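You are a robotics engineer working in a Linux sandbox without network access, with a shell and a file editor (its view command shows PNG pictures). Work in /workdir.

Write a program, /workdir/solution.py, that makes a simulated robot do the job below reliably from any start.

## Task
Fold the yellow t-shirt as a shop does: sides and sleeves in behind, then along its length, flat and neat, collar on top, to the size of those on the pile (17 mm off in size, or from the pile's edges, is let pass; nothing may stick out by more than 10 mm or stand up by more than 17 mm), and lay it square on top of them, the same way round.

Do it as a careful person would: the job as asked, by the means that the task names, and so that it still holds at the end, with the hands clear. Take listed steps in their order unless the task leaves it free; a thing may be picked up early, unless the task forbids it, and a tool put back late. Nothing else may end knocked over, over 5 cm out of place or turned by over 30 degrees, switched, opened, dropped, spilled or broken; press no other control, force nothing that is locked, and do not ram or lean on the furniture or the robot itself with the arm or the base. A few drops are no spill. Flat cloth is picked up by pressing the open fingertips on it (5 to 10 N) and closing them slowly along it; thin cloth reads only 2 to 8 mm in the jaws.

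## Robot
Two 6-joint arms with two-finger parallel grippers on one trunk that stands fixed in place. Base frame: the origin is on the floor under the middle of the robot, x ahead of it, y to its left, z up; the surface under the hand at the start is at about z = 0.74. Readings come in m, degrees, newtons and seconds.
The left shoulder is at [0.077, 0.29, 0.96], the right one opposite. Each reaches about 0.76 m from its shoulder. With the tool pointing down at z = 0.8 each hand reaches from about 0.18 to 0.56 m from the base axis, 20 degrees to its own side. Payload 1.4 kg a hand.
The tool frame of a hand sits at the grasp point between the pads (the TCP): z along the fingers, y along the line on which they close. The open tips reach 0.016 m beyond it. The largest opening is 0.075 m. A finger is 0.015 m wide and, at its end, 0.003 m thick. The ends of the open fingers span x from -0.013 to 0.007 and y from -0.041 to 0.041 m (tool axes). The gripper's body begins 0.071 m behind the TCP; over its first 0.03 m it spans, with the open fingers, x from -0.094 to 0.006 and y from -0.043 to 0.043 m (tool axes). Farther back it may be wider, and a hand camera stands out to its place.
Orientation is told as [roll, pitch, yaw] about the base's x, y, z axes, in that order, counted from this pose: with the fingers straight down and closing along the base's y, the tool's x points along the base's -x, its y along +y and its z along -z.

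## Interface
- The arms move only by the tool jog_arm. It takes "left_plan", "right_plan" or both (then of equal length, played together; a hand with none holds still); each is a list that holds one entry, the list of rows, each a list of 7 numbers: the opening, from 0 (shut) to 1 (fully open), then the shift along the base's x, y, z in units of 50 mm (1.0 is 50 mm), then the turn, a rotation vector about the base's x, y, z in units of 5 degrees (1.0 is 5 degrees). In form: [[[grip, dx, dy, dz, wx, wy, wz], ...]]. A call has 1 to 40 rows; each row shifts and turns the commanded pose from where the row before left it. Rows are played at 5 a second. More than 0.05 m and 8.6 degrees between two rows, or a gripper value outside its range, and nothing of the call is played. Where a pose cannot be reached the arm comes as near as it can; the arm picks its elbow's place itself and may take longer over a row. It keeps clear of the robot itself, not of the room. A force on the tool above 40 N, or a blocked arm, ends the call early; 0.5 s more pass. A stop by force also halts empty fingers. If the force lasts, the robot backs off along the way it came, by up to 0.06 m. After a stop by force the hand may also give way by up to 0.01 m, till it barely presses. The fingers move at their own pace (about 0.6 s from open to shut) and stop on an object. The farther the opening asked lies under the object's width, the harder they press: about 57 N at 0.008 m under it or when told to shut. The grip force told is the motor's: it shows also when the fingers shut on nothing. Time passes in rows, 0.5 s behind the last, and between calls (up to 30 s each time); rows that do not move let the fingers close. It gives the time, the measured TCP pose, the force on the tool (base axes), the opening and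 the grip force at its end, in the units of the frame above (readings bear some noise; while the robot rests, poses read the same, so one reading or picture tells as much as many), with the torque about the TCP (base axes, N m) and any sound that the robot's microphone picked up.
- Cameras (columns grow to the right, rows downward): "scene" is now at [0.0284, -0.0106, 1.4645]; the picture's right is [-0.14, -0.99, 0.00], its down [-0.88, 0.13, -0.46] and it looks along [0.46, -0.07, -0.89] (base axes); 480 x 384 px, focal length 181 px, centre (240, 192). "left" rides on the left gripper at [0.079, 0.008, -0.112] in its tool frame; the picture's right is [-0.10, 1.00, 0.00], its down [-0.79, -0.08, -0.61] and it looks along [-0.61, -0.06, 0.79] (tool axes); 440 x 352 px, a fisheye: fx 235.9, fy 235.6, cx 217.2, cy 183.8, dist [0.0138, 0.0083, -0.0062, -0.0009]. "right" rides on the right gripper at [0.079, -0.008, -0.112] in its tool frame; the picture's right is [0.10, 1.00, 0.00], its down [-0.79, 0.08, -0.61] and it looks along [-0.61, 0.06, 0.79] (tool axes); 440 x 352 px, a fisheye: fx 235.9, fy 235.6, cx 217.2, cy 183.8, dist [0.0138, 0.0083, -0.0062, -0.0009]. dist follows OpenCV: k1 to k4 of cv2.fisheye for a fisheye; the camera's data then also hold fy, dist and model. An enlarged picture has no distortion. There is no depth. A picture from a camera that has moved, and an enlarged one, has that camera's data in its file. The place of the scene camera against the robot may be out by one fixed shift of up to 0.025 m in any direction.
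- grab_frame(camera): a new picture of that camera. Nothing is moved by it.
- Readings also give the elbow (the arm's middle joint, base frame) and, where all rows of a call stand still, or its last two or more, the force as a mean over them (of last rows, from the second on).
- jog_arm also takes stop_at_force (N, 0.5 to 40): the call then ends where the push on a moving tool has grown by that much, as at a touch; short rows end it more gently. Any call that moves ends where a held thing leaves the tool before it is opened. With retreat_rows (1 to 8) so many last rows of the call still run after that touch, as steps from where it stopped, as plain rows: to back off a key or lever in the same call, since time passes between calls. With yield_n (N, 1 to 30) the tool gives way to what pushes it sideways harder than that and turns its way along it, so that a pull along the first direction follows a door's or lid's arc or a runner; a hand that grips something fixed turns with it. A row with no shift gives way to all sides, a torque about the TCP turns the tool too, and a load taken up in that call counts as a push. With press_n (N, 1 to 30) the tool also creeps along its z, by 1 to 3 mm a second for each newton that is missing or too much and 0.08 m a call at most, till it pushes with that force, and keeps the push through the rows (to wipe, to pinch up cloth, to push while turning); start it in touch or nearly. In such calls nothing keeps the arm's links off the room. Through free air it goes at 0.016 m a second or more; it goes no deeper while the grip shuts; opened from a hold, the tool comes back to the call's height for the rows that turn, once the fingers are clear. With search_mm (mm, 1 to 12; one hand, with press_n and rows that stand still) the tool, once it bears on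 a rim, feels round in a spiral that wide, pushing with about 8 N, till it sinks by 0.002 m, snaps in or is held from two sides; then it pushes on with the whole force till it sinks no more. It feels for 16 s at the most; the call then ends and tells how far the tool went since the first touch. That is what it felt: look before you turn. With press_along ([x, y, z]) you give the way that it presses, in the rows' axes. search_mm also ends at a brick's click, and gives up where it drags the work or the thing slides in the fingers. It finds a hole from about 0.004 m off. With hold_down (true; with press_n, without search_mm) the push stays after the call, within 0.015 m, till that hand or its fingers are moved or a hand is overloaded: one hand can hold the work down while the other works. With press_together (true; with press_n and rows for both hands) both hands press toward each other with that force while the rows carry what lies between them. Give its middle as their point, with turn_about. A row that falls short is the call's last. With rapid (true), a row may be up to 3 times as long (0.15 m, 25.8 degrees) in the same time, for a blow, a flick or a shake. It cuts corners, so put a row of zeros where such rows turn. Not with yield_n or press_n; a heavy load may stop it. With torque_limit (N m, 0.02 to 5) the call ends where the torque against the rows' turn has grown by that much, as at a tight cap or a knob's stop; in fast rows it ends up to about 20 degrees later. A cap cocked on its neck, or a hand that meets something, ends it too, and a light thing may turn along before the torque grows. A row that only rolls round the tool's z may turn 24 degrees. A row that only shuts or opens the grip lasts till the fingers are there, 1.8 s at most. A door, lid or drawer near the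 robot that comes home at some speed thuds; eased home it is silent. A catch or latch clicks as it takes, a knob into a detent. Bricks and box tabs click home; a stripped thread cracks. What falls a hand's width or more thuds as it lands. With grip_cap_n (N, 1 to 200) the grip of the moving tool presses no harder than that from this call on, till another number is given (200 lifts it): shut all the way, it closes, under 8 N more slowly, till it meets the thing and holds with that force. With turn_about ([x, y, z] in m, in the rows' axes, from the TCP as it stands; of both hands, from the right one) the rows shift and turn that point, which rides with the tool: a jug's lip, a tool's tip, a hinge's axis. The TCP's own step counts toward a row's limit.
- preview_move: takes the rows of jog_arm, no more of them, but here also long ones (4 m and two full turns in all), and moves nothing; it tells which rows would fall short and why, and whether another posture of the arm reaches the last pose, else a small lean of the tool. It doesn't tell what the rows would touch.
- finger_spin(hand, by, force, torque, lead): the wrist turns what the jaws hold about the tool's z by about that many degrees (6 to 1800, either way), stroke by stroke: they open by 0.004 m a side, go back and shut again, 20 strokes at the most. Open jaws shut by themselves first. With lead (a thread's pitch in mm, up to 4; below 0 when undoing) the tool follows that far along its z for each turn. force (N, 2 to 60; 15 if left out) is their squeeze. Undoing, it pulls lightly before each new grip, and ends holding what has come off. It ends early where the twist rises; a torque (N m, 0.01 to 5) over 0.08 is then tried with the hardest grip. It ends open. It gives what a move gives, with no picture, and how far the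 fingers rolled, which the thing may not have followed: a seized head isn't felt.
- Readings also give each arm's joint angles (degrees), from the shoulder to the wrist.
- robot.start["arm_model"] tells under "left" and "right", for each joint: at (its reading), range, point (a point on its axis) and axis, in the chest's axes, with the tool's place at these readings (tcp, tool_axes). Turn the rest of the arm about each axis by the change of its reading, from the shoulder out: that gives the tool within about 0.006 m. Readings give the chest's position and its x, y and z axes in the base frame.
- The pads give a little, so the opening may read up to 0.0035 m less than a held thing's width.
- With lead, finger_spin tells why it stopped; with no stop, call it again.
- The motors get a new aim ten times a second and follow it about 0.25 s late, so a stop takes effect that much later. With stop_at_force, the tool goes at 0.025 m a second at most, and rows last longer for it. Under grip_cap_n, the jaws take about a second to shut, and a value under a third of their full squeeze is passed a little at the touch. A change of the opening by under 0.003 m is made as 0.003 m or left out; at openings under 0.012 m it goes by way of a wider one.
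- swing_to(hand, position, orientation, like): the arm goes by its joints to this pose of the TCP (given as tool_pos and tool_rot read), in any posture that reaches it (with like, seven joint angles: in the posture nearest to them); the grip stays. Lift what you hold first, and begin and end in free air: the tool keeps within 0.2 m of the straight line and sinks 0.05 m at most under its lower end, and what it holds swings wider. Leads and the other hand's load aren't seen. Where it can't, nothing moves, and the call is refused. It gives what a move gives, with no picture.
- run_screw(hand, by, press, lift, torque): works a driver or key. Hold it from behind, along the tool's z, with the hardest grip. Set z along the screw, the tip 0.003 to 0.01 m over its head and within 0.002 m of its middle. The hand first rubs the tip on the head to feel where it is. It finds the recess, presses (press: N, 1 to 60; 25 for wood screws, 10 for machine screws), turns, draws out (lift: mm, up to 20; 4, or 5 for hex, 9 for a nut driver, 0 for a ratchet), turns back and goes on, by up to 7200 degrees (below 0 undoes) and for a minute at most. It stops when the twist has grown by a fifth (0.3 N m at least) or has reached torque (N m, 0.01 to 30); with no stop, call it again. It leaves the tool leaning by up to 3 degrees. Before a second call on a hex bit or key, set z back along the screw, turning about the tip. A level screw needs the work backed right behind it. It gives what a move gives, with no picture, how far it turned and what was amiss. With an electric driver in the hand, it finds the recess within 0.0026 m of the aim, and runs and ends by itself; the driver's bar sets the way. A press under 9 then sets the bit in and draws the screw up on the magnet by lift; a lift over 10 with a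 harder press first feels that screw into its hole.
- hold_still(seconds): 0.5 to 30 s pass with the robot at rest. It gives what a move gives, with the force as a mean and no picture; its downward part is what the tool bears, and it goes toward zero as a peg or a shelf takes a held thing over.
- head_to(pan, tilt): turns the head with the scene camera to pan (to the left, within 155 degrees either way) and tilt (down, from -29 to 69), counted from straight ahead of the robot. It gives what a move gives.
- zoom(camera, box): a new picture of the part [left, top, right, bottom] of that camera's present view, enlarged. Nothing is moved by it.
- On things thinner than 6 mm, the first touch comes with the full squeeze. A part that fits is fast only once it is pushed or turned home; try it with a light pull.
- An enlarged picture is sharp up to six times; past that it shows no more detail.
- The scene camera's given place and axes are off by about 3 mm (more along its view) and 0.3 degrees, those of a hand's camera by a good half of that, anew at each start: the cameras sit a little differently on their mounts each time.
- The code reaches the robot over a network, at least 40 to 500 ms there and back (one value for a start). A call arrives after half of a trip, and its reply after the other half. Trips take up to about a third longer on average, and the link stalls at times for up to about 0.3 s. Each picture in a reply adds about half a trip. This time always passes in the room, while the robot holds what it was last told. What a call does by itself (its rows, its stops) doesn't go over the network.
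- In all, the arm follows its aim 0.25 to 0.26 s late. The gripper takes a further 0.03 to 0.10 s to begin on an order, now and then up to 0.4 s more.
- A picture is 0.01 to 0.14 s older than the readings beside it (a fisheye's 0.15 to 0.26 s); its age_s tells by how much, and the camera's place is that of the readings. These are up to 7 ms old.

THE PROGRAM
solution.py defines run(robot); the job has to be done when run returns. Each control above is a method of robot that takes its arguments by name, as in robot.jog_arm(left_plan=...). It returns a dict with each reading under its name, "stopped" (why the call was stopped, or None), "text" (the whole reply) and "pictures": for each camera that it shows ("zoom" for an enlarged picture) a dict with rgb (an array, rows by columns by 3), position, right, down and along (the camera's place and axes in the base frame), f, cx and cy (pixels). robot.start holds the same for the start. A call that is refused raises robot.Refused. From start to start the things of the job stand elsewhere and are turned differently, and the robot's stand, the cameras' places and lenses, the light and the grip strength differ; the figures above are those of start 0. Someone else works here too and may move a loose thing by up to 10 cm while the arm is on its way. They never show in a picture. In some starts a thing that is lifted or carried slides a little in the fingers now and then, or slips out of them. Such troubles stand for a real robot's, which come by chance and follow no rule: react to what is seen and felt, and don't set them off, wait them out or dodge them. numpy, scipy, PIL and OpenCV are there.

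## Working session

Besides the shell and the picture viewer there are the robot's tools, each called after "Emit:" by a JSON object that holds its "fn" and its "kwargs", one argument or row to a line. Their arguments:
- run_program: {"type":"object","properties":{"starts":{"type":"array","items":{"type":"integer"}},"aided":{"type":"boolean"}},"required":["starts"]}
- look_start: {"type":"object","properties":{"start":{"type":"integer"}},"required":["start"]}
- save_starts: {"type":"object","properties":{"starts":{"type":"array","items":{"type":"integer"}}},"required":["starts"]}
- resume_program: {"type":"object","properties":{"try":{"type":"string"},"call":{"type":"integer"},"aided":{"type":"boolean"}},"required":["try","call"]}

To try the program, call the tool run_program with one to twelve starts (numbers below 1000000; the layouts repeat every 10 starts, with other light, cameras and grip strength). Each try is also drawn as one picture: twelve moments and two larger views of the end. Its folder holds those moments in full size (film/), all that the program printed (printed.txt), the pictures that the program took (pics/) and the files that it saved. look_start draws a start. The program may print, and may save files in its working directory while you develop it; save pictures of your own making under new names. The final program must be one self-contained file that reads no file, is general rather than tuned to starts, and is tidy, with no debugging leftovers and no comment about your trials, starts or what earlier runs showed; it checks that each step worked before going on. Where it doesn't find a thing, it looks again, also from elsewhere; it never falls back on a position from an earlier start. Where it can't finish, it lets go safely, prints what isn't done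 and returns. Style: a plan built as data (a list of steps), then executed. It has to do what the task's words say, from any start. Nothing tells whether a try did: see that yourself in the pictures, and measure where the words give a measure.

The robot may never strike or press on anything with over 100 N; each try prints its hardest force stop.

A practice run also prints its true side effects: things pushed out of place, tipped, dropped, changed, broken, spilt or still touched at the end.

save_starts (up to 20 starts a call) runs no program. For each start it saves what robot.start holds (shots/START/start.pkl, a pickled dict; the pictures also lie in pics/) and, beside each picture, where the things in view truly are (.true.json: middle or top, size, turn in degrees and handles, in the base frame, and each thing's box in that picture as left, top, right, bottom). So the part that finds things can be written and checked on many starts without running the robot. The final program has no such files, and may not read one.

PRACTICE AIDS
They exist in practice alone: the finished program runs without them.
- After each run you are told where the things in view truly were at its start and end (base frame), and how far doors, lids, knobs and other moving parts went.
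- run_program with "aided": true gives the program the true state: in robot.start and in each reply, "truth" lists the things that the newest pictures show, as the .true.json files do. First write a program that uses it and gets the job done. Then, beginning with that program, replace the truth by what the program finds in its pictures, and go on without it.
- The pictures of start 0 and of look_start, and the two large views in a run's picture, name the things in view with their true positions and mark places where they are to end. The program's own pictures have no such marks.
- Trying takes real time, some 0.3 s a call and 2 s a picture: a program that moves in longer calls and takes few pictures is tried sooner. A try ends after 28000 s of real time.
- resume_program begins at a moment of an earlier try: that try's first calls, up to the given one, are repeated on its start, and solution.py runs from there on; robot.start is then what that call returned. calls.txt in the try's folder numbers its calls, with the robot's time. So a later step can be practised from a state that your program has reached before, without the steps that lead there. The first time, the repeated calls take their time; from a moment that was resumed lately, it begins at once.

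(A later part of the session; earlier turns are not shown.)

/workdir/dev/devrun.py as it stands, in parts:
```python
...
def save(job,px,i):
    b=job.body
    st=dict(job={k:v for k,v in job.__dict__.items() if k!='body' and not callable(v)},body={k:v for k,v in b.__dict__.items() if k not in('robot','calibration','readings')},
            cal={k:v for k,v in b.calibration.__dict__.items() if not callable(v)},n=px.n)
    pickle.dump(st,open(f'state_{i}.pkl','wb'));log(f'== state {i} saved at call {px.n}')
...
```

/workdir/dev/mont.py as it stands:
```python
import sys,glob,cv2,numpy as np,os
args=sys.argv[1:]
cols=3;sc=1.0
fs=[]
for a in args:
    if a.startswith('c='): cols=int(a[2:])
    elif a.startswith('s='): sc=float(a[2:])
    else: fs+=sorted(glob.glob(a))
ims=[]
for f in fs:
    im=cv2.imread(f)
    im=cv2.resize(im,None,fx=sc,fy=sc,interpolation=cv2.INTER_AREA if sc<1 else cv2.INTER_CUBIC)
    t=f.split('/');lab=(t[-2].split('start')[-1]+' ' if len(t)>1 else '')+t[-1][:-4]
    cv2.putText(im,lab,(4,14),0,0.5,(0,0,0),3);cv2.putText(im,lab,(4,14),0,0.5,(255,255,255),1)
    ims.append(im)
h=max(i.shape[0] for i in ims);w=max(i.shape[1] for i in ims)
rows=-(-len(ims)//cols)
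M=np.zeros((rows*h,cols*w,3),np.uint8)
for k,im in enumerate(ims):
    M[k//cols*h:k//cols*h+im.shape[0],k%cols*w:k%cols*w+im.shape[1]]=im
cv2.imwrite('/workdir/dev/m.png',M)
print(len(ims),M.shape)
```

```bash
cd /workdir; sed -i "s/if k not in('robot','calibration','readings')}/if k not in('robot','calibration','readings') and not callable(v)}/" dev/devrun.py; cat runs/021_start100/log.txt | cut -c1-170; python dev/mont.py c=6 s=.75 'runs/021_start100/s8f*left.png' 'runs/021_start100/s8f*right.png' 'runs/021_start100/s8f*zoom.png' 'runs/021_start100/s8_*zoom.png'
```

```text
## 8 lay the shirt on the pile
   72 move       t=122 w=4 l p=[510  70 839] o=[-95  32  -5] err=[-0.1 -1.7 -4.9] F=[-5.7  2.   1.5] op=50.0 gf=0
   72 move       t=122 w=4 r p=[499 -78 839] o=[-95 -13  -5] err=[ 0.5 -0.9  1.2] F=[ 2.  -0.3  3.3] op=50.2 gf=0
   73 sight l True [0.9 7. ] innov [ 7.1  2.3  1.2 -0.1 -0.2 -0.1] sd [1.4 2.4 2.1 0.7 0.5 0.6]
   74 sight r True [0.9 7.3] innov [ 4.4 -0.4  4.8  1.3  0.7 -0.3] sd [1.5 1.8 2.2 0.7 0.6 0.6]
   75 move       t=126 w=47 l p=[487  72 745] o=[-95  32  -5] err=[12.2 -8.5 11.8] F=[ 6.3 -0.7  7.3] op=7.6 gf=16
   75 move       t=126 w=47 r p=[476 -76 745] o=[-95 -13  -5] err=[15.3 -1.9  6.2] F=[ 6.3 -0.7  6.6] op=6.8 gf=13
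   78 move       t=129 w=82 l p=[499  64 757] o=[-95  32  -5] err=[ 0.5 -5.4  5.1] F=[0.5 0.5 1.4] op=7.4 gf=14
   78 move       t=129 w=82 r p=[491 -78 757] o=[-95 -13  -5] err=[ 0.7 -1.5  0.3] F=[-7.8 -2.5  1.3] op=6.8 gf=12
   82 move       t=132 w=108 l p=[429  70 923] o=[-95  32  24] err=[-2.3 -1.5 -3.2] F=[ 5.8 -2.7 -0.4] op=7.2 gf=14
   82 move       t=132 w=108 r p=[421 -72 923] o=[-95 -13  24] err=[-0.1 -1.1 -0.9] F=[ 6.3  1.7 -0.3] op=6.7 gf=12
   86 move       t=134 w=130 l p=[ 380   74 1035] o=[-95  32  45] err=[-1.4 -1.4  0.1] F=[ 2.1 -0.9  0.7] op=7.2 gf=13
   86 move       t=134 w=130 r p=[ 371  -68 1035] o=[-95 -13  45] err=[-1.9 -0.4 -1.9] F=[4.7 5.1 3.3] op=6.7 gf=12
   90 move       t=138 w=163 l p=[ 568 -170 1020] o=[-84  32  50] err=[-1.7 -0.1 -3.5] F=[-5.9  8.1 -2.1] op=7.0 gf=13
   90 move       t=138 w=163 r p=[ 584 -315 1020] o=[-84 -13  50] err=[-2.  -1.1 -3.9] F=[1.  1.4 2.3] op=6.7 gf=12
   94 move       t=140 w=182 l p=[ 487 -180  945] o=[-84  32  50] err=[-0.4 -0.5 -4.6] F=[ 6.7 -9.6  0.4] op=7.0 gf=13
   94 move       t=140 w=182 r p=[ 503 -324  945] o=[-84 -13  50] err=[-0.4 -1.1 -1.7] F=[ 8.3 -4.2  0.5] op=6.7 gf=12
   98 move       t=142 w=200 l p=[ 421 -187  885] o=[-84  32  50] err=[-0.8 -1.9 -2.4] F=[ 2.9 -5.7 -1.1] op=7.0 gf=13
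   98 move       t=142 w=200 r p=[ 438 -331  885] o=[-84 -13  50] err=[-0.3 -0.4 -0.3] F=[ 6.  -2.6 -1.6] op=6.7 gf=11
  102 move       t=144 w=224 l p=[ 340 -196  810] o=[-84  32  50] err=[ 1.7 -1.8  2.7] F=[ 0.9 -0.8  3. ] op=7.2 gf=14
  102 move       t=144 w=224 r p=[ 356 -340  810] o=[-84 -13  50] err=[ 0.6  0.1 -0. ] F=[ 1.4 -0.2  5. ] op=6.7 gf=12
  106 move       t=152 w=285 l p=[ 305 -200  870] o=[-84  32  50] err=[ 0.2  0.3 -4.9] F=[ 1.5 -3.9 -4. ] op=18.2 gf=0
  106 move       t=152 w=285 r p=[ 322 -344  870] o=[-84 -13  50] err=[-0.1  0.2  0.3] F=[ 0.4  1.2 -5.9] op=17.7 gf=0
  107 move       t=156 w=291 l p=[200 520 920] o=[0 0 0] err=[ 0.4 -2.9 -3.6] F=[-4.5 -5.9 -2.4] op=0.0 gf=44
  107 move       t=156 w=291 r p=[ 200 -520  920] o=[0 0 0] err=[-0.9  0.1  0.1] F=[ 4.8 -5.9  1.7] op=0.0 gf=44
  109 shirt c=[ 316.9 -249.9] h=8.4 ax=7.2 left=[ 78.2 113.8] right=[ 81.3 135.5] end=[205.7 199.9] W=228 L=249 res=3.1 out=8.5 in=-25.3 top 0.822
22 (1152, 2160, 3)
```

View /workdir/dev/m.png

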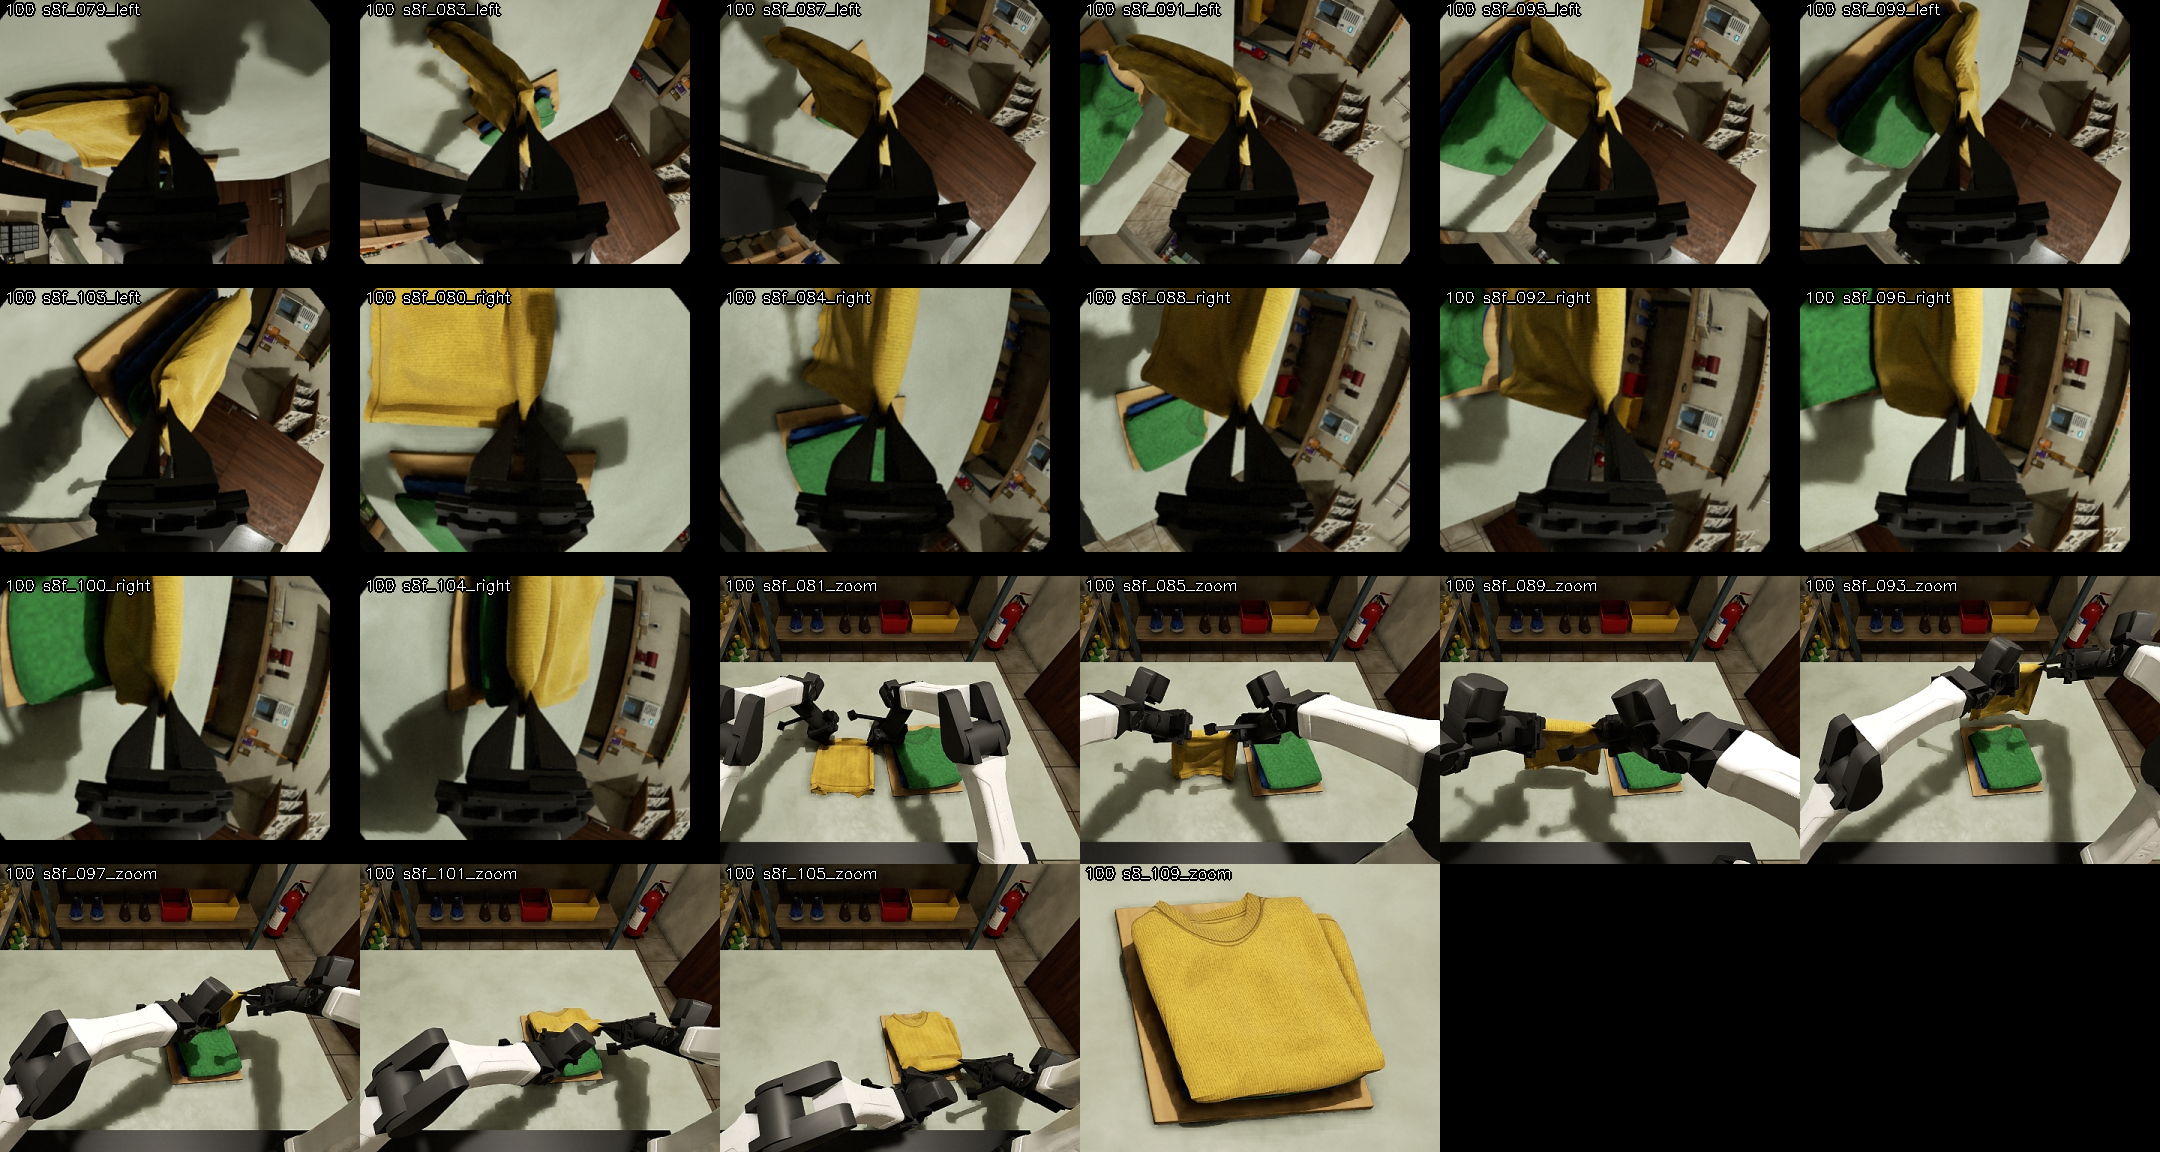

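```bash
cd /workdir && python - <<'E'
import cv2,numpy as np
R='runs/021_start100/'
def crop(f,b,s):
    im=cv2.imread(R+f)[b[1]:b[3],b[0]:b[2]].astype('f4');im=(255*(im/255)**.7).astype('u1')
    return cv2.resize(im,(s,s),interpolation=cv2.INTER_CUBIC)
ims=[crop('s8f_081_zoom.png',(80,170,240,330),600),crop('s8f_085_zoom.png',(90,170,240,320),600),crop('s8f_093_zoom.png',(200,90,350,240),600),
crop('s8f_083_left.png',(60,0,290,230),600),crop('s8f_091_left.png',(30,0,260,230),600),crop('s8f_092_right.png',(30,0,260,230),600)]
cv2.imwrite('dev/m.png',np.vstack([np.hstack(ims[:3]),np.hstack(ims[3:])]))
E
```

```text
(no output)
```

View /workdir/dev/m.png

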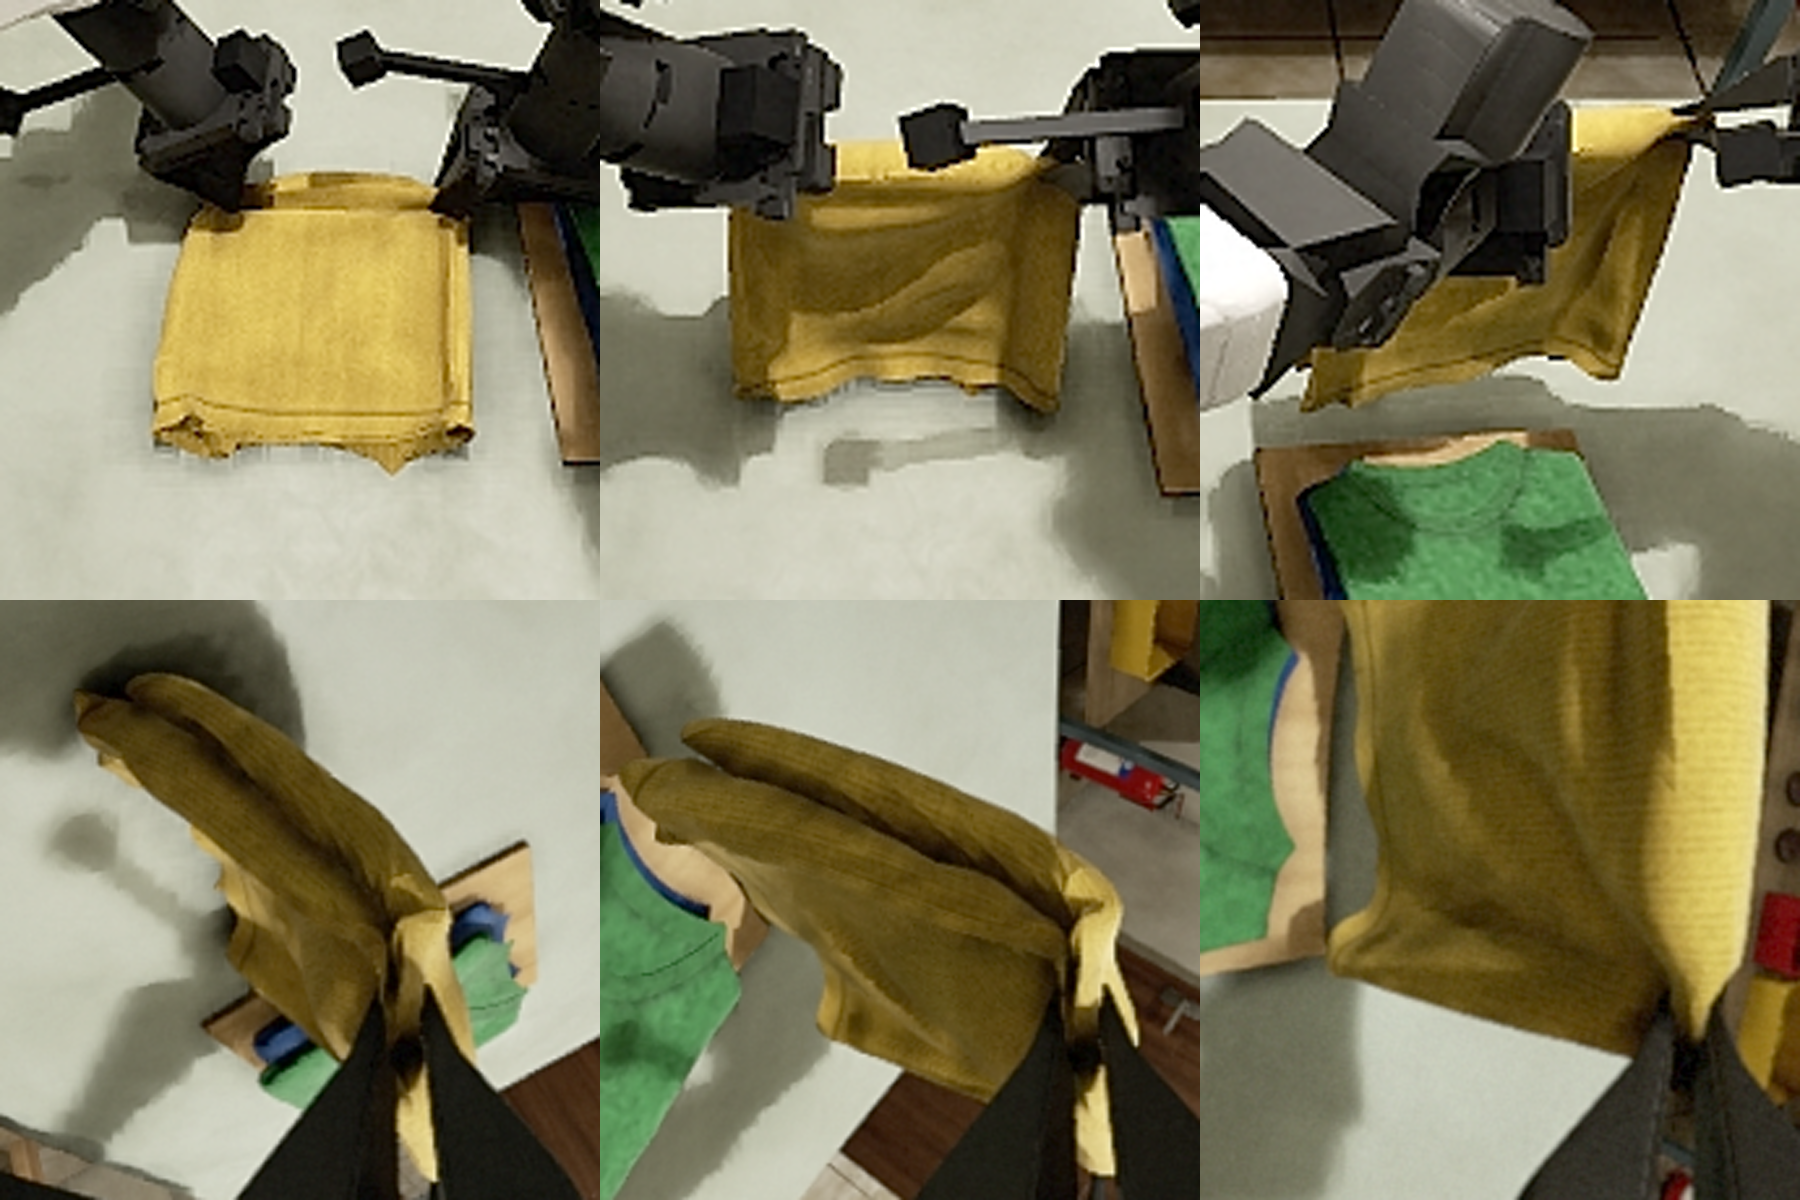

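```bash
cd /workdir; ls; ls runs; wc -l dev/parts/*.py; cat dev/parts/a_head.py dev/parts/b_arm.py
```

```text
dev
pics
runs
shots
solution.py
start0
002_start1
003_start0
004_start0
005_start16
005_start26
005_start36
005_start6
006_start0
006_start1
006_start12
006_start15
006_start4
006_start6
006_start7
006_start8
007_start1
007_start11
007_start14
007_start21
007_start24
007_start34
007_start37
007_start4
007_start43
007_start44
007_start54
007_start56
008_start14
008_start24
008_start34
008_start4
009_start3
009_start8
010_start104
010_start204
010_start4
011_start4
012_start104
012_start204
012_start304
012_start4
012_start404
012_start504
013_start100
013_start207
013_start4
014_start100
015_start4
016_start4
017_start100
018_start100
019_start100
020_start100
021_start100
   42 dev/parts/a_head.py
  168 dev/parts/b_arm.py
  182 dev/parts/c_see.py
   79 dev/parts/d_cal.py
   95 dev/parts/e_body.py
  264 dev/parts/f_job.py
  830 total
"""Fold the yellow t-shirt as a shop does and lay it square on the pile.

Lengths are in metres and angles in degrees, unless a name says otherwise. Headings count from
straight ahead to the left. On a shirt, u runs from the hem to the collar and v to the left of that.
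"""
from dataclasses import dataclass, field, replace
from typing import Callable, NamedTuple

import cv2
import numpy as np
from scipy.ndimage import map_coordinates
from scipy.optimize import brentq, least_squares
from scipy.spatial.transform import Rotation

TABLE = 0.74
HANDS = {"left": 1, "right": -1}


class Trouble(Exception):
    """A step did not go as it should."""


def unit(heading):
    return np.array([np.cos(np.radians(heading)), np.sin(np.radians(heading))])


def heading_of(vector):
    return float(np.degrees(np.arctan2(vector[1], vector[0])))


def wrapped(angle):
    return (angle + 180) % 360 - 180


def turn(axis, radians):
    """Rotation matrix about the x, y or z axis."""
    c, s = np.cos(radians), np.sin(radians)
    return np.array({"x": [[1, 0, 0], [0, c, -s], [0, s, c]],
                     "y": [[c, 0, s], [0, 1, 0], [-s, 0, c]],
                     "z": [[c, -s, 0], [s, c, 0], [0, 0, 1]]}[axis])


# ---------------------------------------------------------------------------------------------
# The arms

UPPER_ARM = 0.264
FOREARM = np.array([0.245, 0.0, 0.06])
WRIST = 0.074
TIP_TO_WRIST = np.array([0.044, 0.0, 0.1824])
TIP_TO_TCP = np.array([0.0, 0.0, 0.016])
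EASY_STRETCH = 0.506                                    # shoulder to wrist, elbow still bent
EASY_WRIST = np.radians(-7)
EASY_TWIST = np.radians(112)
JOINT_STIFFNESS = np.array([80, 80, 80, 10, 10, 10.0])  # N m per radian
JOINT_FRICTION = np.radians([0.2, 0.85, 0.55, 0.55, 0.55, 0.45])
FULL_GAP = 0.075


class Pose(NamedTuple):
    """The point between the fingertips, the hand's attitude, the jaw gap and the downward push.

    At yaw 0 the jaws close along y and the hand camera is on the robot's side. Pitch leans the
    wrist towards the camera, about the closing line; roll leans it along that line.
    """
    x: float
    y: float
    z: float
    yaw: float = 0.0
    pitch: float = 0.0
    roll: float = 0.0
    gap: float = 0.0
    push: float = 0.0

    @property
    def xy(self):
        return np.array(self[:2])

    @property
    def attitude(self):
        yaw, pitch, roll = np.radians(self[3:6])
        return turn("z", yaw) @ turn("x", roll) @ turn("y", -pitch)

    def but(self, **changes):
        return self._replace(**changes)

    def moved(self, shift=(0, 0), up=0.0):
        return self._replace(x=self.x + shift[0], y=self.y + shift[1], z=self.z + up)

    def towards(self, other, part):
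        return Pose(*(np.array(self) * (1 - part) + np.array(other) * part))


def between(start, end, count):
    """Poses at even steps from just after start to end."""
    return [start.towards(end, (k + 1) / count) for k in range(count)]


def arc(start, end, height, count):
    """Poses along half an ellipse from just after start to end."""
    angles = np.linspace(0, np.pi, count + 1)[1:]
    return [start.towards(end, (1 - np.cos(a)) / 2).moved(up=height * np.sin(a)) for a in angles]


class Arm:
    """Kinematics of one arm, and the pose that it was last told to take."""

    def __init__(self, name, readings):
        self.name, self.sign = name, HANDS[name]
        self.shoulder = np.array([0.06, 0.3 * self.sign, 0.96])
        self.origin = np.zeros(2)           # the robot's origin as the scene camera sees it
        self.joint_error = np.zeros(6)      # true joint angles less their readings
        self.leftover = np.zeros(6)         # the tip's shift and turn that these two do not explain
        self.restart(readings)

    @property
    def offset(self):
        return np.r_[self.origin, 0] + self.leftover[:3]

    def forward(self, q):
        """Tip, attitude and Jacobian (shift, then turn) at the joint angles q."""
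        a = turn("z", q[0])
        b = a @ turn("y", q[1])
        c = b @ turn("y", q[2])
        d = c @ turn("y", q[3])
        e = d @ turn("x", q[4])
        attitude = e @ turn("z", q[5])
        points = self.shoulder + np.cumsum(
            [np.zeros(3), 0.02 * a[:, 0], UPPER_ARM * b[:, 2], c @ FOREARM, -WRIST * d[:, 2], np.zeros(3)], axis=0)
        axes = np.array([a[:, 2], a[:, 1], a[:, 1], a[:, 1], d[:, 0], e[:, 2]])
        tip = points[-1] - attitude @ TIP_TO_WRIST
        return tip, attitude, np.vstack([np.cross(axes, tip - points).T, axes.T])

    def inverse(self, tip, attitude):
        """Joint angles for a pose, and how far the arm has to stretch for it."""
        wrist = tip + attitude @ TIP_TO_WRIST - self.shoulder
        swing = np.arctan2(wrist[1], wrist[0])
        m = turn("z", -swing) @ attitude
        pitch = np.arctan2(m[0, 2], m[2, 2])
        out = np.hypot(wrist[0], wrist[1]) - 0.02 + WRIST * np.sin(pitch)
        up = wrist[2] + WRIST * np.cos(pitch)
        stretch, fore = np.hypot(out, up), np.linalg.norm(FOREARM)
        bend = np.arccos(np.clip((stretch ** 2 - UPPER_ARM ** 2 - fore ** 2) / (2 * UPPER_ARM * fore), -1, 1))
        shoulder = np.arctan2(out, up) - np.arctan2(fore * np.sin(bend), UPPER_ARM + fore * np.cos(bend))
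        elbow = bend - np.arctan2(FOREARM[0], FOREARM[2])
        q = [swing, shoulder, elbow, pitch - shoulder - elbow, -np.arcsin(m[1, 2]), np.arctan2(m[1, 0], m[1, 1])]
        return np.array(q), stretch

    def reach(self, tip, attitude):
        """Joint angles for a pose; the fingers lean outwards and twist as far as it takes to reach it."""
        swing = turn("z", np.arctan2(*(tip - self.shoulder)[1::-1]))

        def leaning(lean):
            return self.inverse(tip, swing @ turn("y", -lean) @ swing.T @ attitude)

        def strain(lean):
            q, stretch = leaning(lean)
            return max(stretch - EASY_STRETCH, 0.1 * (q[3] - EASY_WRIST))

        for _ in range(6):
            lean = next((lean for lean in np.arange(0, 1.4, 0.05) if strain(lean) <= 0), None)
            if lean is None:
                break
            q, _ = leaning(lean and brentq(strain, lean - 0.05, lean, xtol=1e-4))
            excess = q[5] - np.clip(q[5], -EASY_TWIST, EASY_TWIST)
            if abs(excess) < 0.005:
                return q
            attitude = attitude @ turn("z", -excess)
        raise Trouble(f"the {self.name} hand cannot reach {np.round(tip, 2)}")

    def level(self, pose, limit):
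        """A pose pitched on towards a limit until the arm reaches it with no other lean."""
        for pitch in np.linspace(pose.pitch, limit, 60):
            if self.inverse(np.array(pose[:3]) - self.offset, pose.but(pitch=pitch).attitude)[1] <= EASY_STRETCH:
                break
        return pose.but(pitch=pitch)

    def read(self, readings):
        """Tip and attitude as the motors tell them."""
        attitude = Rotation.from_euler("xyz", readings[self.name + "_tool_rot"], degrees=True).as_matrix()
        return np.array(readings[self.name + "_tool_pos"]) - attitude @ TIP_TO_TCP, attitude

    def tip(self, readings):
        """Where the tip truly is, as far as its errors are known."""
        q, _ = self.inverse(*self.read(readings))
        return self.forward(q + self.joint_error)[0] + self.offset

    def restart(self, readings):
        """Take the measured pose as the commanded one, as the robot does after a stop."""
        tip, attitude = self.read(readings)
        self.told = tip + attitude @ TIP_TO_TCP, attitude
        self.q, self.slip = self.inverse(tip, attitude)[0], np.zeros(6)
        yaw, roll, pitch = Rotation.from_matrix(attitude).as_euler("ZXY", degrees=True)
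        shut = readings[self.name + "_grasp_force"] > 5
        self.pose = Pose(*self.tip(readings), yaw, -pitch, roll, 0.0 if shut else readings[self.name + "_opening"])

    def row(self, pose):
        """The jog row to a pose. It aims beyond it by what the soft joints give under friction and push."""
        unturn = Rotation.from_rotvec(-self.leftover[3:]).as_matrix()
        q = self.reach(np.array(pose[:3]) - self.offset, unturn @ pose.attitude) - self.joint_error
        self.slip = np.clip(self.slip + (q - self.q) / np.radians(0.4), -1, 1)
        self.q, self.pose = q, pose
        give = -pose.push * self.forward(q)[2][2] / JOINT_STIFFNESS
        tip, attitude, _ = self.forward(q + JOINT_FRICTION * self.slip + give)
        tcp = tip + attitude @ TIP_TO_TCP
        spin = Rotation.from_matrix(attitude @ self.told[1].T).as_rotvec(degrees=True)
        row = np.r_[np.clip(pose.gap / FULL_GAP, 0, 1), (tcp - self.told[0]) / 0.05, spin / 5]
        self.told = tcp, attitude
        return row
```

```bash
cd /workdir; cat dev/parts/c_see.py dev/parts/d_cal.py
```

```text
# ---------------------------------------------------------------------------------------------
# Pictures

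def yellow(r, g, b):
    """Above zero where a pixel shows the yellow shirt."""
    return np.minimum(0.55 * g - b, np.minimum(r - 0.92 * g, g - 0.55 * r)) - 2


def green(r, g, b):
    """Above zero where a pixel shows the top shirt of the pile."""
    return np.minimum(0.8 * g - r, 0.8 * g - b) - 2


def pixels_of(picture, points):
    """Where points appear in a picture without distortion."""
    rays = points - picture["position"]
    depth = rays @ picture["along"]
    return np.stack([picture["cx"] + picture["f"] * (rays @ picture["right"]) / depth,
                     picture["cy"] + picture["f"] * (rays @ picture["down"]) / depth], axis=-1)


def rays_of(picture, pixels):
    """Directions in which a fisheye camera sees pixels."""
    plane = (pixels + 0.5 - [picture["cx"], picture["cy"]]) / [picture["f"], picture["fy"]]
    radius = angle = np.linalg.norm(plane, axis=1) + 1e-9
    for _ in range(5):
        angle = radius / np.polyval([*picture["dist"][::-1], 1], angle ** 2)
    local = np.column_stack([plane * (np.sin(angle) / radius)[:, None], np.cos(angle)])
    return local @ np.array([picture["right"], picture["down"], picture["along"]])


def score_of(rgb, colour):
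    return colour(*cv2.split(cv2.GaussianBlur(rgb.astype(np.float32), (0, 0), 0.7)))


def largest_patch(mask):
    """The largest connected patch of a mask, with its holes filled."""
    mask = cv2.medianBlur(mask.astype(np.uint8), 5)
    contours, _ = cv2.findContours(mask, cv2.RETR_EXTERNAL, cv2.CHAIN_APPROX_NONE)
    patch = np.zeros_like(mask)
    if contours:
        cv2.drawContours(patch, [max(contours, key=cv2.contourArea)], 0, 1, cv2.FILLED)
    return patch


def border_of(patch):
    """The points (column, row) between the pixels of a patch and those beside it."""
    across = np.argwhere(patch[:, 1:] != patch[:, :-1])[:, ::-1] + [0.5, 0]
    down = np.argwhere(patch[1:] != patch[:-1])[:, ::-1] + [0, 0.5]
    return np.vstack([across, down])


class Outline:
    """The largest patch of a colour in a scene picture, seen from above on a level plane."""

    def __init__(self, picture, colour, low, high, level, cell):
        self.low, self.level, self.cell, self.colour = np.array(low), level, cell, colour
        x, y = np.meshgrid(np.arange(low[0], high[0], cell), np.arange(low[1], high[1], cell))
        pixels = (pixels_of(picture, np.dstack([x, y, np.full_like(x, level)])) - 0.5).astype(np.float32)
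        self.rgb = cv2.remap(picture["rgb"], pixels, None, cv2.INTER_LINEAR)
        self.patch = largest_patch(score_of(self.rgb, colour) > 0)
        self.area = self.patch.sum() * cell ** 2
        self.points = self.low + cell * border_of(self.patch)
        inside, outside = (cv2.distanceTransform(m, cv2.DIST_L2, cv2.DIST_MASK_PRECISE)
                           for m in (self.patch, 1 - self.patch))
        self.field = cell * (outside - inside + self.patch - 0.5)

    def distance(self, points):
        """How far points lie outside the patch."""
        return map_coordinates(self.field, ((points - self.low) / self.cell).T[::-1], order=1, mode="nearest")

    def inset(self, point, heading, depth):
        """A point moved along a heading so that the edge lies that deep ahead of it."""
        ways = np.arange(-0.02, depth + 0.03, 0.0005)
        beyond = np.flatnonzero(self.distance(point + ways[:, None] * unit(heading)) > 0)
        return point + (ways[beyond[0]] - depth) * unit(heading) if len(beyond) else point


# ---------------------------------------------------------------------------------------------
# The shirts

HALF_PATTERN = np.array([(0, 0.1665), (0.264, 0.167), (0.2485, 0.205), (0.338, 0.26), (0.346, 0.255), (0.409, 0.141),
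                         (0.441, 0.064), (0.452, 0.053), (0.439, 0.033), (0.4345, 0.0)])
PATTERN = np.vstack([HALF_PATTERN, HALF_PATTERN[-2::-1] * [1, -1]])
BODY_HALF, SHOULDER, COLLAR = 0.1665, 0.43, 0.452
MIDDLE = COLLAR / 2


def outside_polygon(polygon, points):
    """How far points lie outside a polygon."""
    edges = np.roll(polygon, -1, axis=0) - polygon
    rays = points[:, None] - polygon
    along = np.clip((rays * edges).sum(2) / (edges * edges).sum(1), 0, 1)
    distance = np.linalg.norm(rays - along[..., None] * edges, axis=2).min(1)
    spans = (rays[..., 1] < 0) != (rays[..., 1] < edges[:, 1])
    before = (rays[..., 1] * edges[:, 0] - rays[..., 0] * edges[:, 1]) * edges[:, 1] > 0
    return np.where((spans & before).sum(1) % 2, -distance, distance)


@dataclass
class Shirt:
    """Where a shirt lies, and where its creases are.

    The creases "left" and "right" hold their distance from the middle line at the hem and at the
    shoulder; the crease "end" holds its u at the left and at the right.
    """
    centre: np.ndarray
    heading: float
    creases: dict = field(default_factory=dict)
    outline: Outline = None

    def at(self, u, v):
        return self.centre + (u - MIDDLE) * unit(self.heading) + v * unit(self.heading + 90)

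    def local(self, points):
        return (points - self.centre) @ np.array([unit(self.heading), unit(self.heading + 90)]).T + [MIDDLE, 0]

    def half_width(self, side, u):
        hem, shoulder = self.creases.get(side, (BODY_HALF, BODY_HALF))
        return hem + (shoulder - hem) * u / SHOULDER

    def end(self, v):
        left, right = self.creases.get("end", (0, 0))
        return (left + right) / 2 + (left - right) * v / 0.19

    def across(self, u):
        """The v of the middle between the two side creases."""
        return (self.half_width("left", u) - self.half_width("right", u)) / 2 if len(self.creases) > 1 else 0.0

    @property
    def axis(self):
        """The heading of the line midway between the sides."""
        return self.heading + heading_of([SHOULDER, self.across(SHOULDER) - self.across(0)])

    @property
    def length(self):
        return COLLAR - self.end(0)

    @property
    def width(self):
        return sum(self.half_width(side, COLLAR - self.length / 2) for side in HANDS)

    @property
    def middle(self):
        u = COLLAR - self.length / 2
        return self.at(u, self.across(u))

    def distance(self, points):
        """How far points lie outside the shirt as it should look with these creases."""
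        local = self.local(points)
        u, v = local.T
        distances = [outside_polygon(PATTERN, local), self.end(v) - u]
        distances += [sign * v - self.half_width(side, u) for side, sign in HANDS.items() if side in self.creases]
        return np.max(distances, axis=0)

    def placed(self, outline, span):
        """This shirt, laid roughly on an outline and turned by up to span degrees."""
        grid = self.centre + np.mgrid[-0.3:0.3:0.015, -0.3:0.3:0.015].reshape(2, -1).T
        u, v = self.local(grid[self.distance(grid) < 0]).mean(0)
        weight = outline.low + outline.cell * np.argwhere(outline.patch).mean(0)[::-1]
        points = outline.points[::max(1, len(outline.points) // 100)]
        shirts = [replace(self, heading=self.heading + twist) for twist in range(-span, span + 1, 5)]
        shirts = [replace(shirt, centre=shirt.centre + weight - shirt.at(u, v)) for shirt in shirts]
        return min(shirts, key=lambda shirt: np.abs(shirt.distance(points)).mean())

    def fitted(self, outline, camera=None):
        """This shirt, moved onto an outline. With the camera's place, also how much higher that truly is."""
        points = outline.points[::max(1, len(outline.points) // 300)]

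        def shirt(x):
            return Shirt(x[:2], 100 * x[2], dict(zip(self.creases, x[4:].reshape(-1, 2))), outline)

        def misses(x):
            seen = points if camera is None else points + (points - camera[:2]) * x[3] / (camera[2] - outline.level)
            return np.r_[shirt(x).distance(seen), 0.02 * (x - guess)[3:]]

        x = guess = np.r_[self.centre, self.heading / 100, 0, np.ravel(list(self.creases.values()))]
        for loss, scale in ("soft_l1", 0.005), ("cauchy", 0.002):
            x = least_squares(misses, x, loss=loss, f_scale=scale, max_nfev=15, xtol=1e-4).x
        return shirt(x), x[3]


# ---------------------------------------------------------------------------------------------
# Hand and eye

class Calibration:
    """A running estimate of where the scene camera sees the robot's origin, and of the arms' joint errors.

    All places are kept as the scene camera sees them. Each sighting lays what a hand camera sees
    of a shirt's edge onto that edge as the scene camera saw it.
    """
    CAMERA_SPREAD = 0.013
    JOINT_SPREAD = np.radians([0.6, 0.6, 0.8, 2.0, 2.0, 2.0])
    POSE_SPREAD = np.r_[[0.0025] * 3, np.radians([0.7] * 3)]
    JOINTS = {"left": slice(2, 8), "right": slice(8, 14)}

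    def __init__(self, arms):
        self.arms = arms
        self.state = np.zeros(14)
        self.spread = np.diag(np.r_[[self.CAMERA_SPREAD] * 2, self.JOINT_SPREAD, self.JOINT_SPREAD] ** 2)

    @property
    def origin(self):
        return self.state[:2]

    @staticmethod
    def edge_rays(picture, colour):
        """Rays to the edges of a colour that border on neither the fingers nor the picture's rim."""
        patch = cv2.medianBlur((score_of(picture["rgb"], colour) > 0).astype(np.uint8), 5)
        blind = cv2.GaussianBlur(picture["rgb"].max(2), (0, 0), 1) < 0.3 * np.percentile(picture["rgb"].max(2), 80)
        blind = cv2.dilate(blind.astype(np.uint8), np.ones((7, 7), np.uint8))
        pixels = border_of(patch)
        return rays_of(picture, pixels[blind[tuple(pixels.astype(int).T[::-1])] == 0])

    def sight(self, arm, readings, picture, outline):
        """Refine the estimate from one hand camera's picture. False if the picture does not fit the outline."""
        tip, attitude = arm.read(readings)
        model = np.zeros((6, 14))
        model[:2, :2] = np.eye(2)
        model[:, self.JOINTS[arm.name]] = arm.forward(arm.inverse(tip, attitude)[0])[2]
        expected = model @ self.state
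        doubt = model @ self.spread @ model.T + np.diag(self.POSE_SPREAD ** 2)
        weight = np.linalg.inv(doubt)

        def landings(error, rays):
            spin = Rotation.from_rotvec(error[3:]).as_matrix()
            eye, rays = tip + error[:3] + spin @ (picture["position"] - tip), rays @ spin.T
            way = (outline.level - eye[2]) / np.minimum(rays[:, 2], -0.05)
            return eye[:2] + rays[:, :2] * way[:, None], way

        rays = self.edge_rays(picture, outline.colour)
        points, way = landings(expected, rays)
        near = np.flatnonzero((way < 0.33) & (np.abs(outline.distance(points)) < 0.05))
        if len(near) < 60:
            return False
        near = near[::max(1, len(near) // 250)]
        rays, blur = rays[near], 0.0007 + 0.04 * way[near] ** 2

        def misses(error):
            return outline.distance(landings(error, rays)[0]) / blur

        error = expected
        for scale in np.geomspace(15, 1.5, 14):
            miss = misses(error)
            slope = np.array([misses(error + step) - misses(error - step) for step in 5e-4 * np.eye(6)]).T / 1e-3
            trust = min(1, 25 / len(miss)) * (1.5 / scale) / (1 + (miss / scale) ** 2)
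            sharpness = weight + slope.T @ (slope * trust[:, None])
            error = error - np.linalg.solve(sharpness, slope.T @ (trust * miss) + weight @ (error - expected))
        self.fit = np.mean(np.abs(misses(error)) < 2.5), (error - expected) @ weight @ (error - expected)
        if self.fit[0] < 0.45 or self.fit[1] > 40:
            return False
        gain = self.spread @ model.T @ weight
        self.state = self.state + gain @ (error - expected)
        self.spread = self.spread - gain @ (doubt - np.linalg.inv(sharpness)) @ gain.T
        arm.leftover = error - model @ self.state
        for name, each in self.arms.items():
            each.origin, each.joint_error = self.origin, self.state[self.JOINTS[name]]
        self.last = expected, error, np.sqrt(np.diag(np.linalg.inv(sharpness)))
        return True
```

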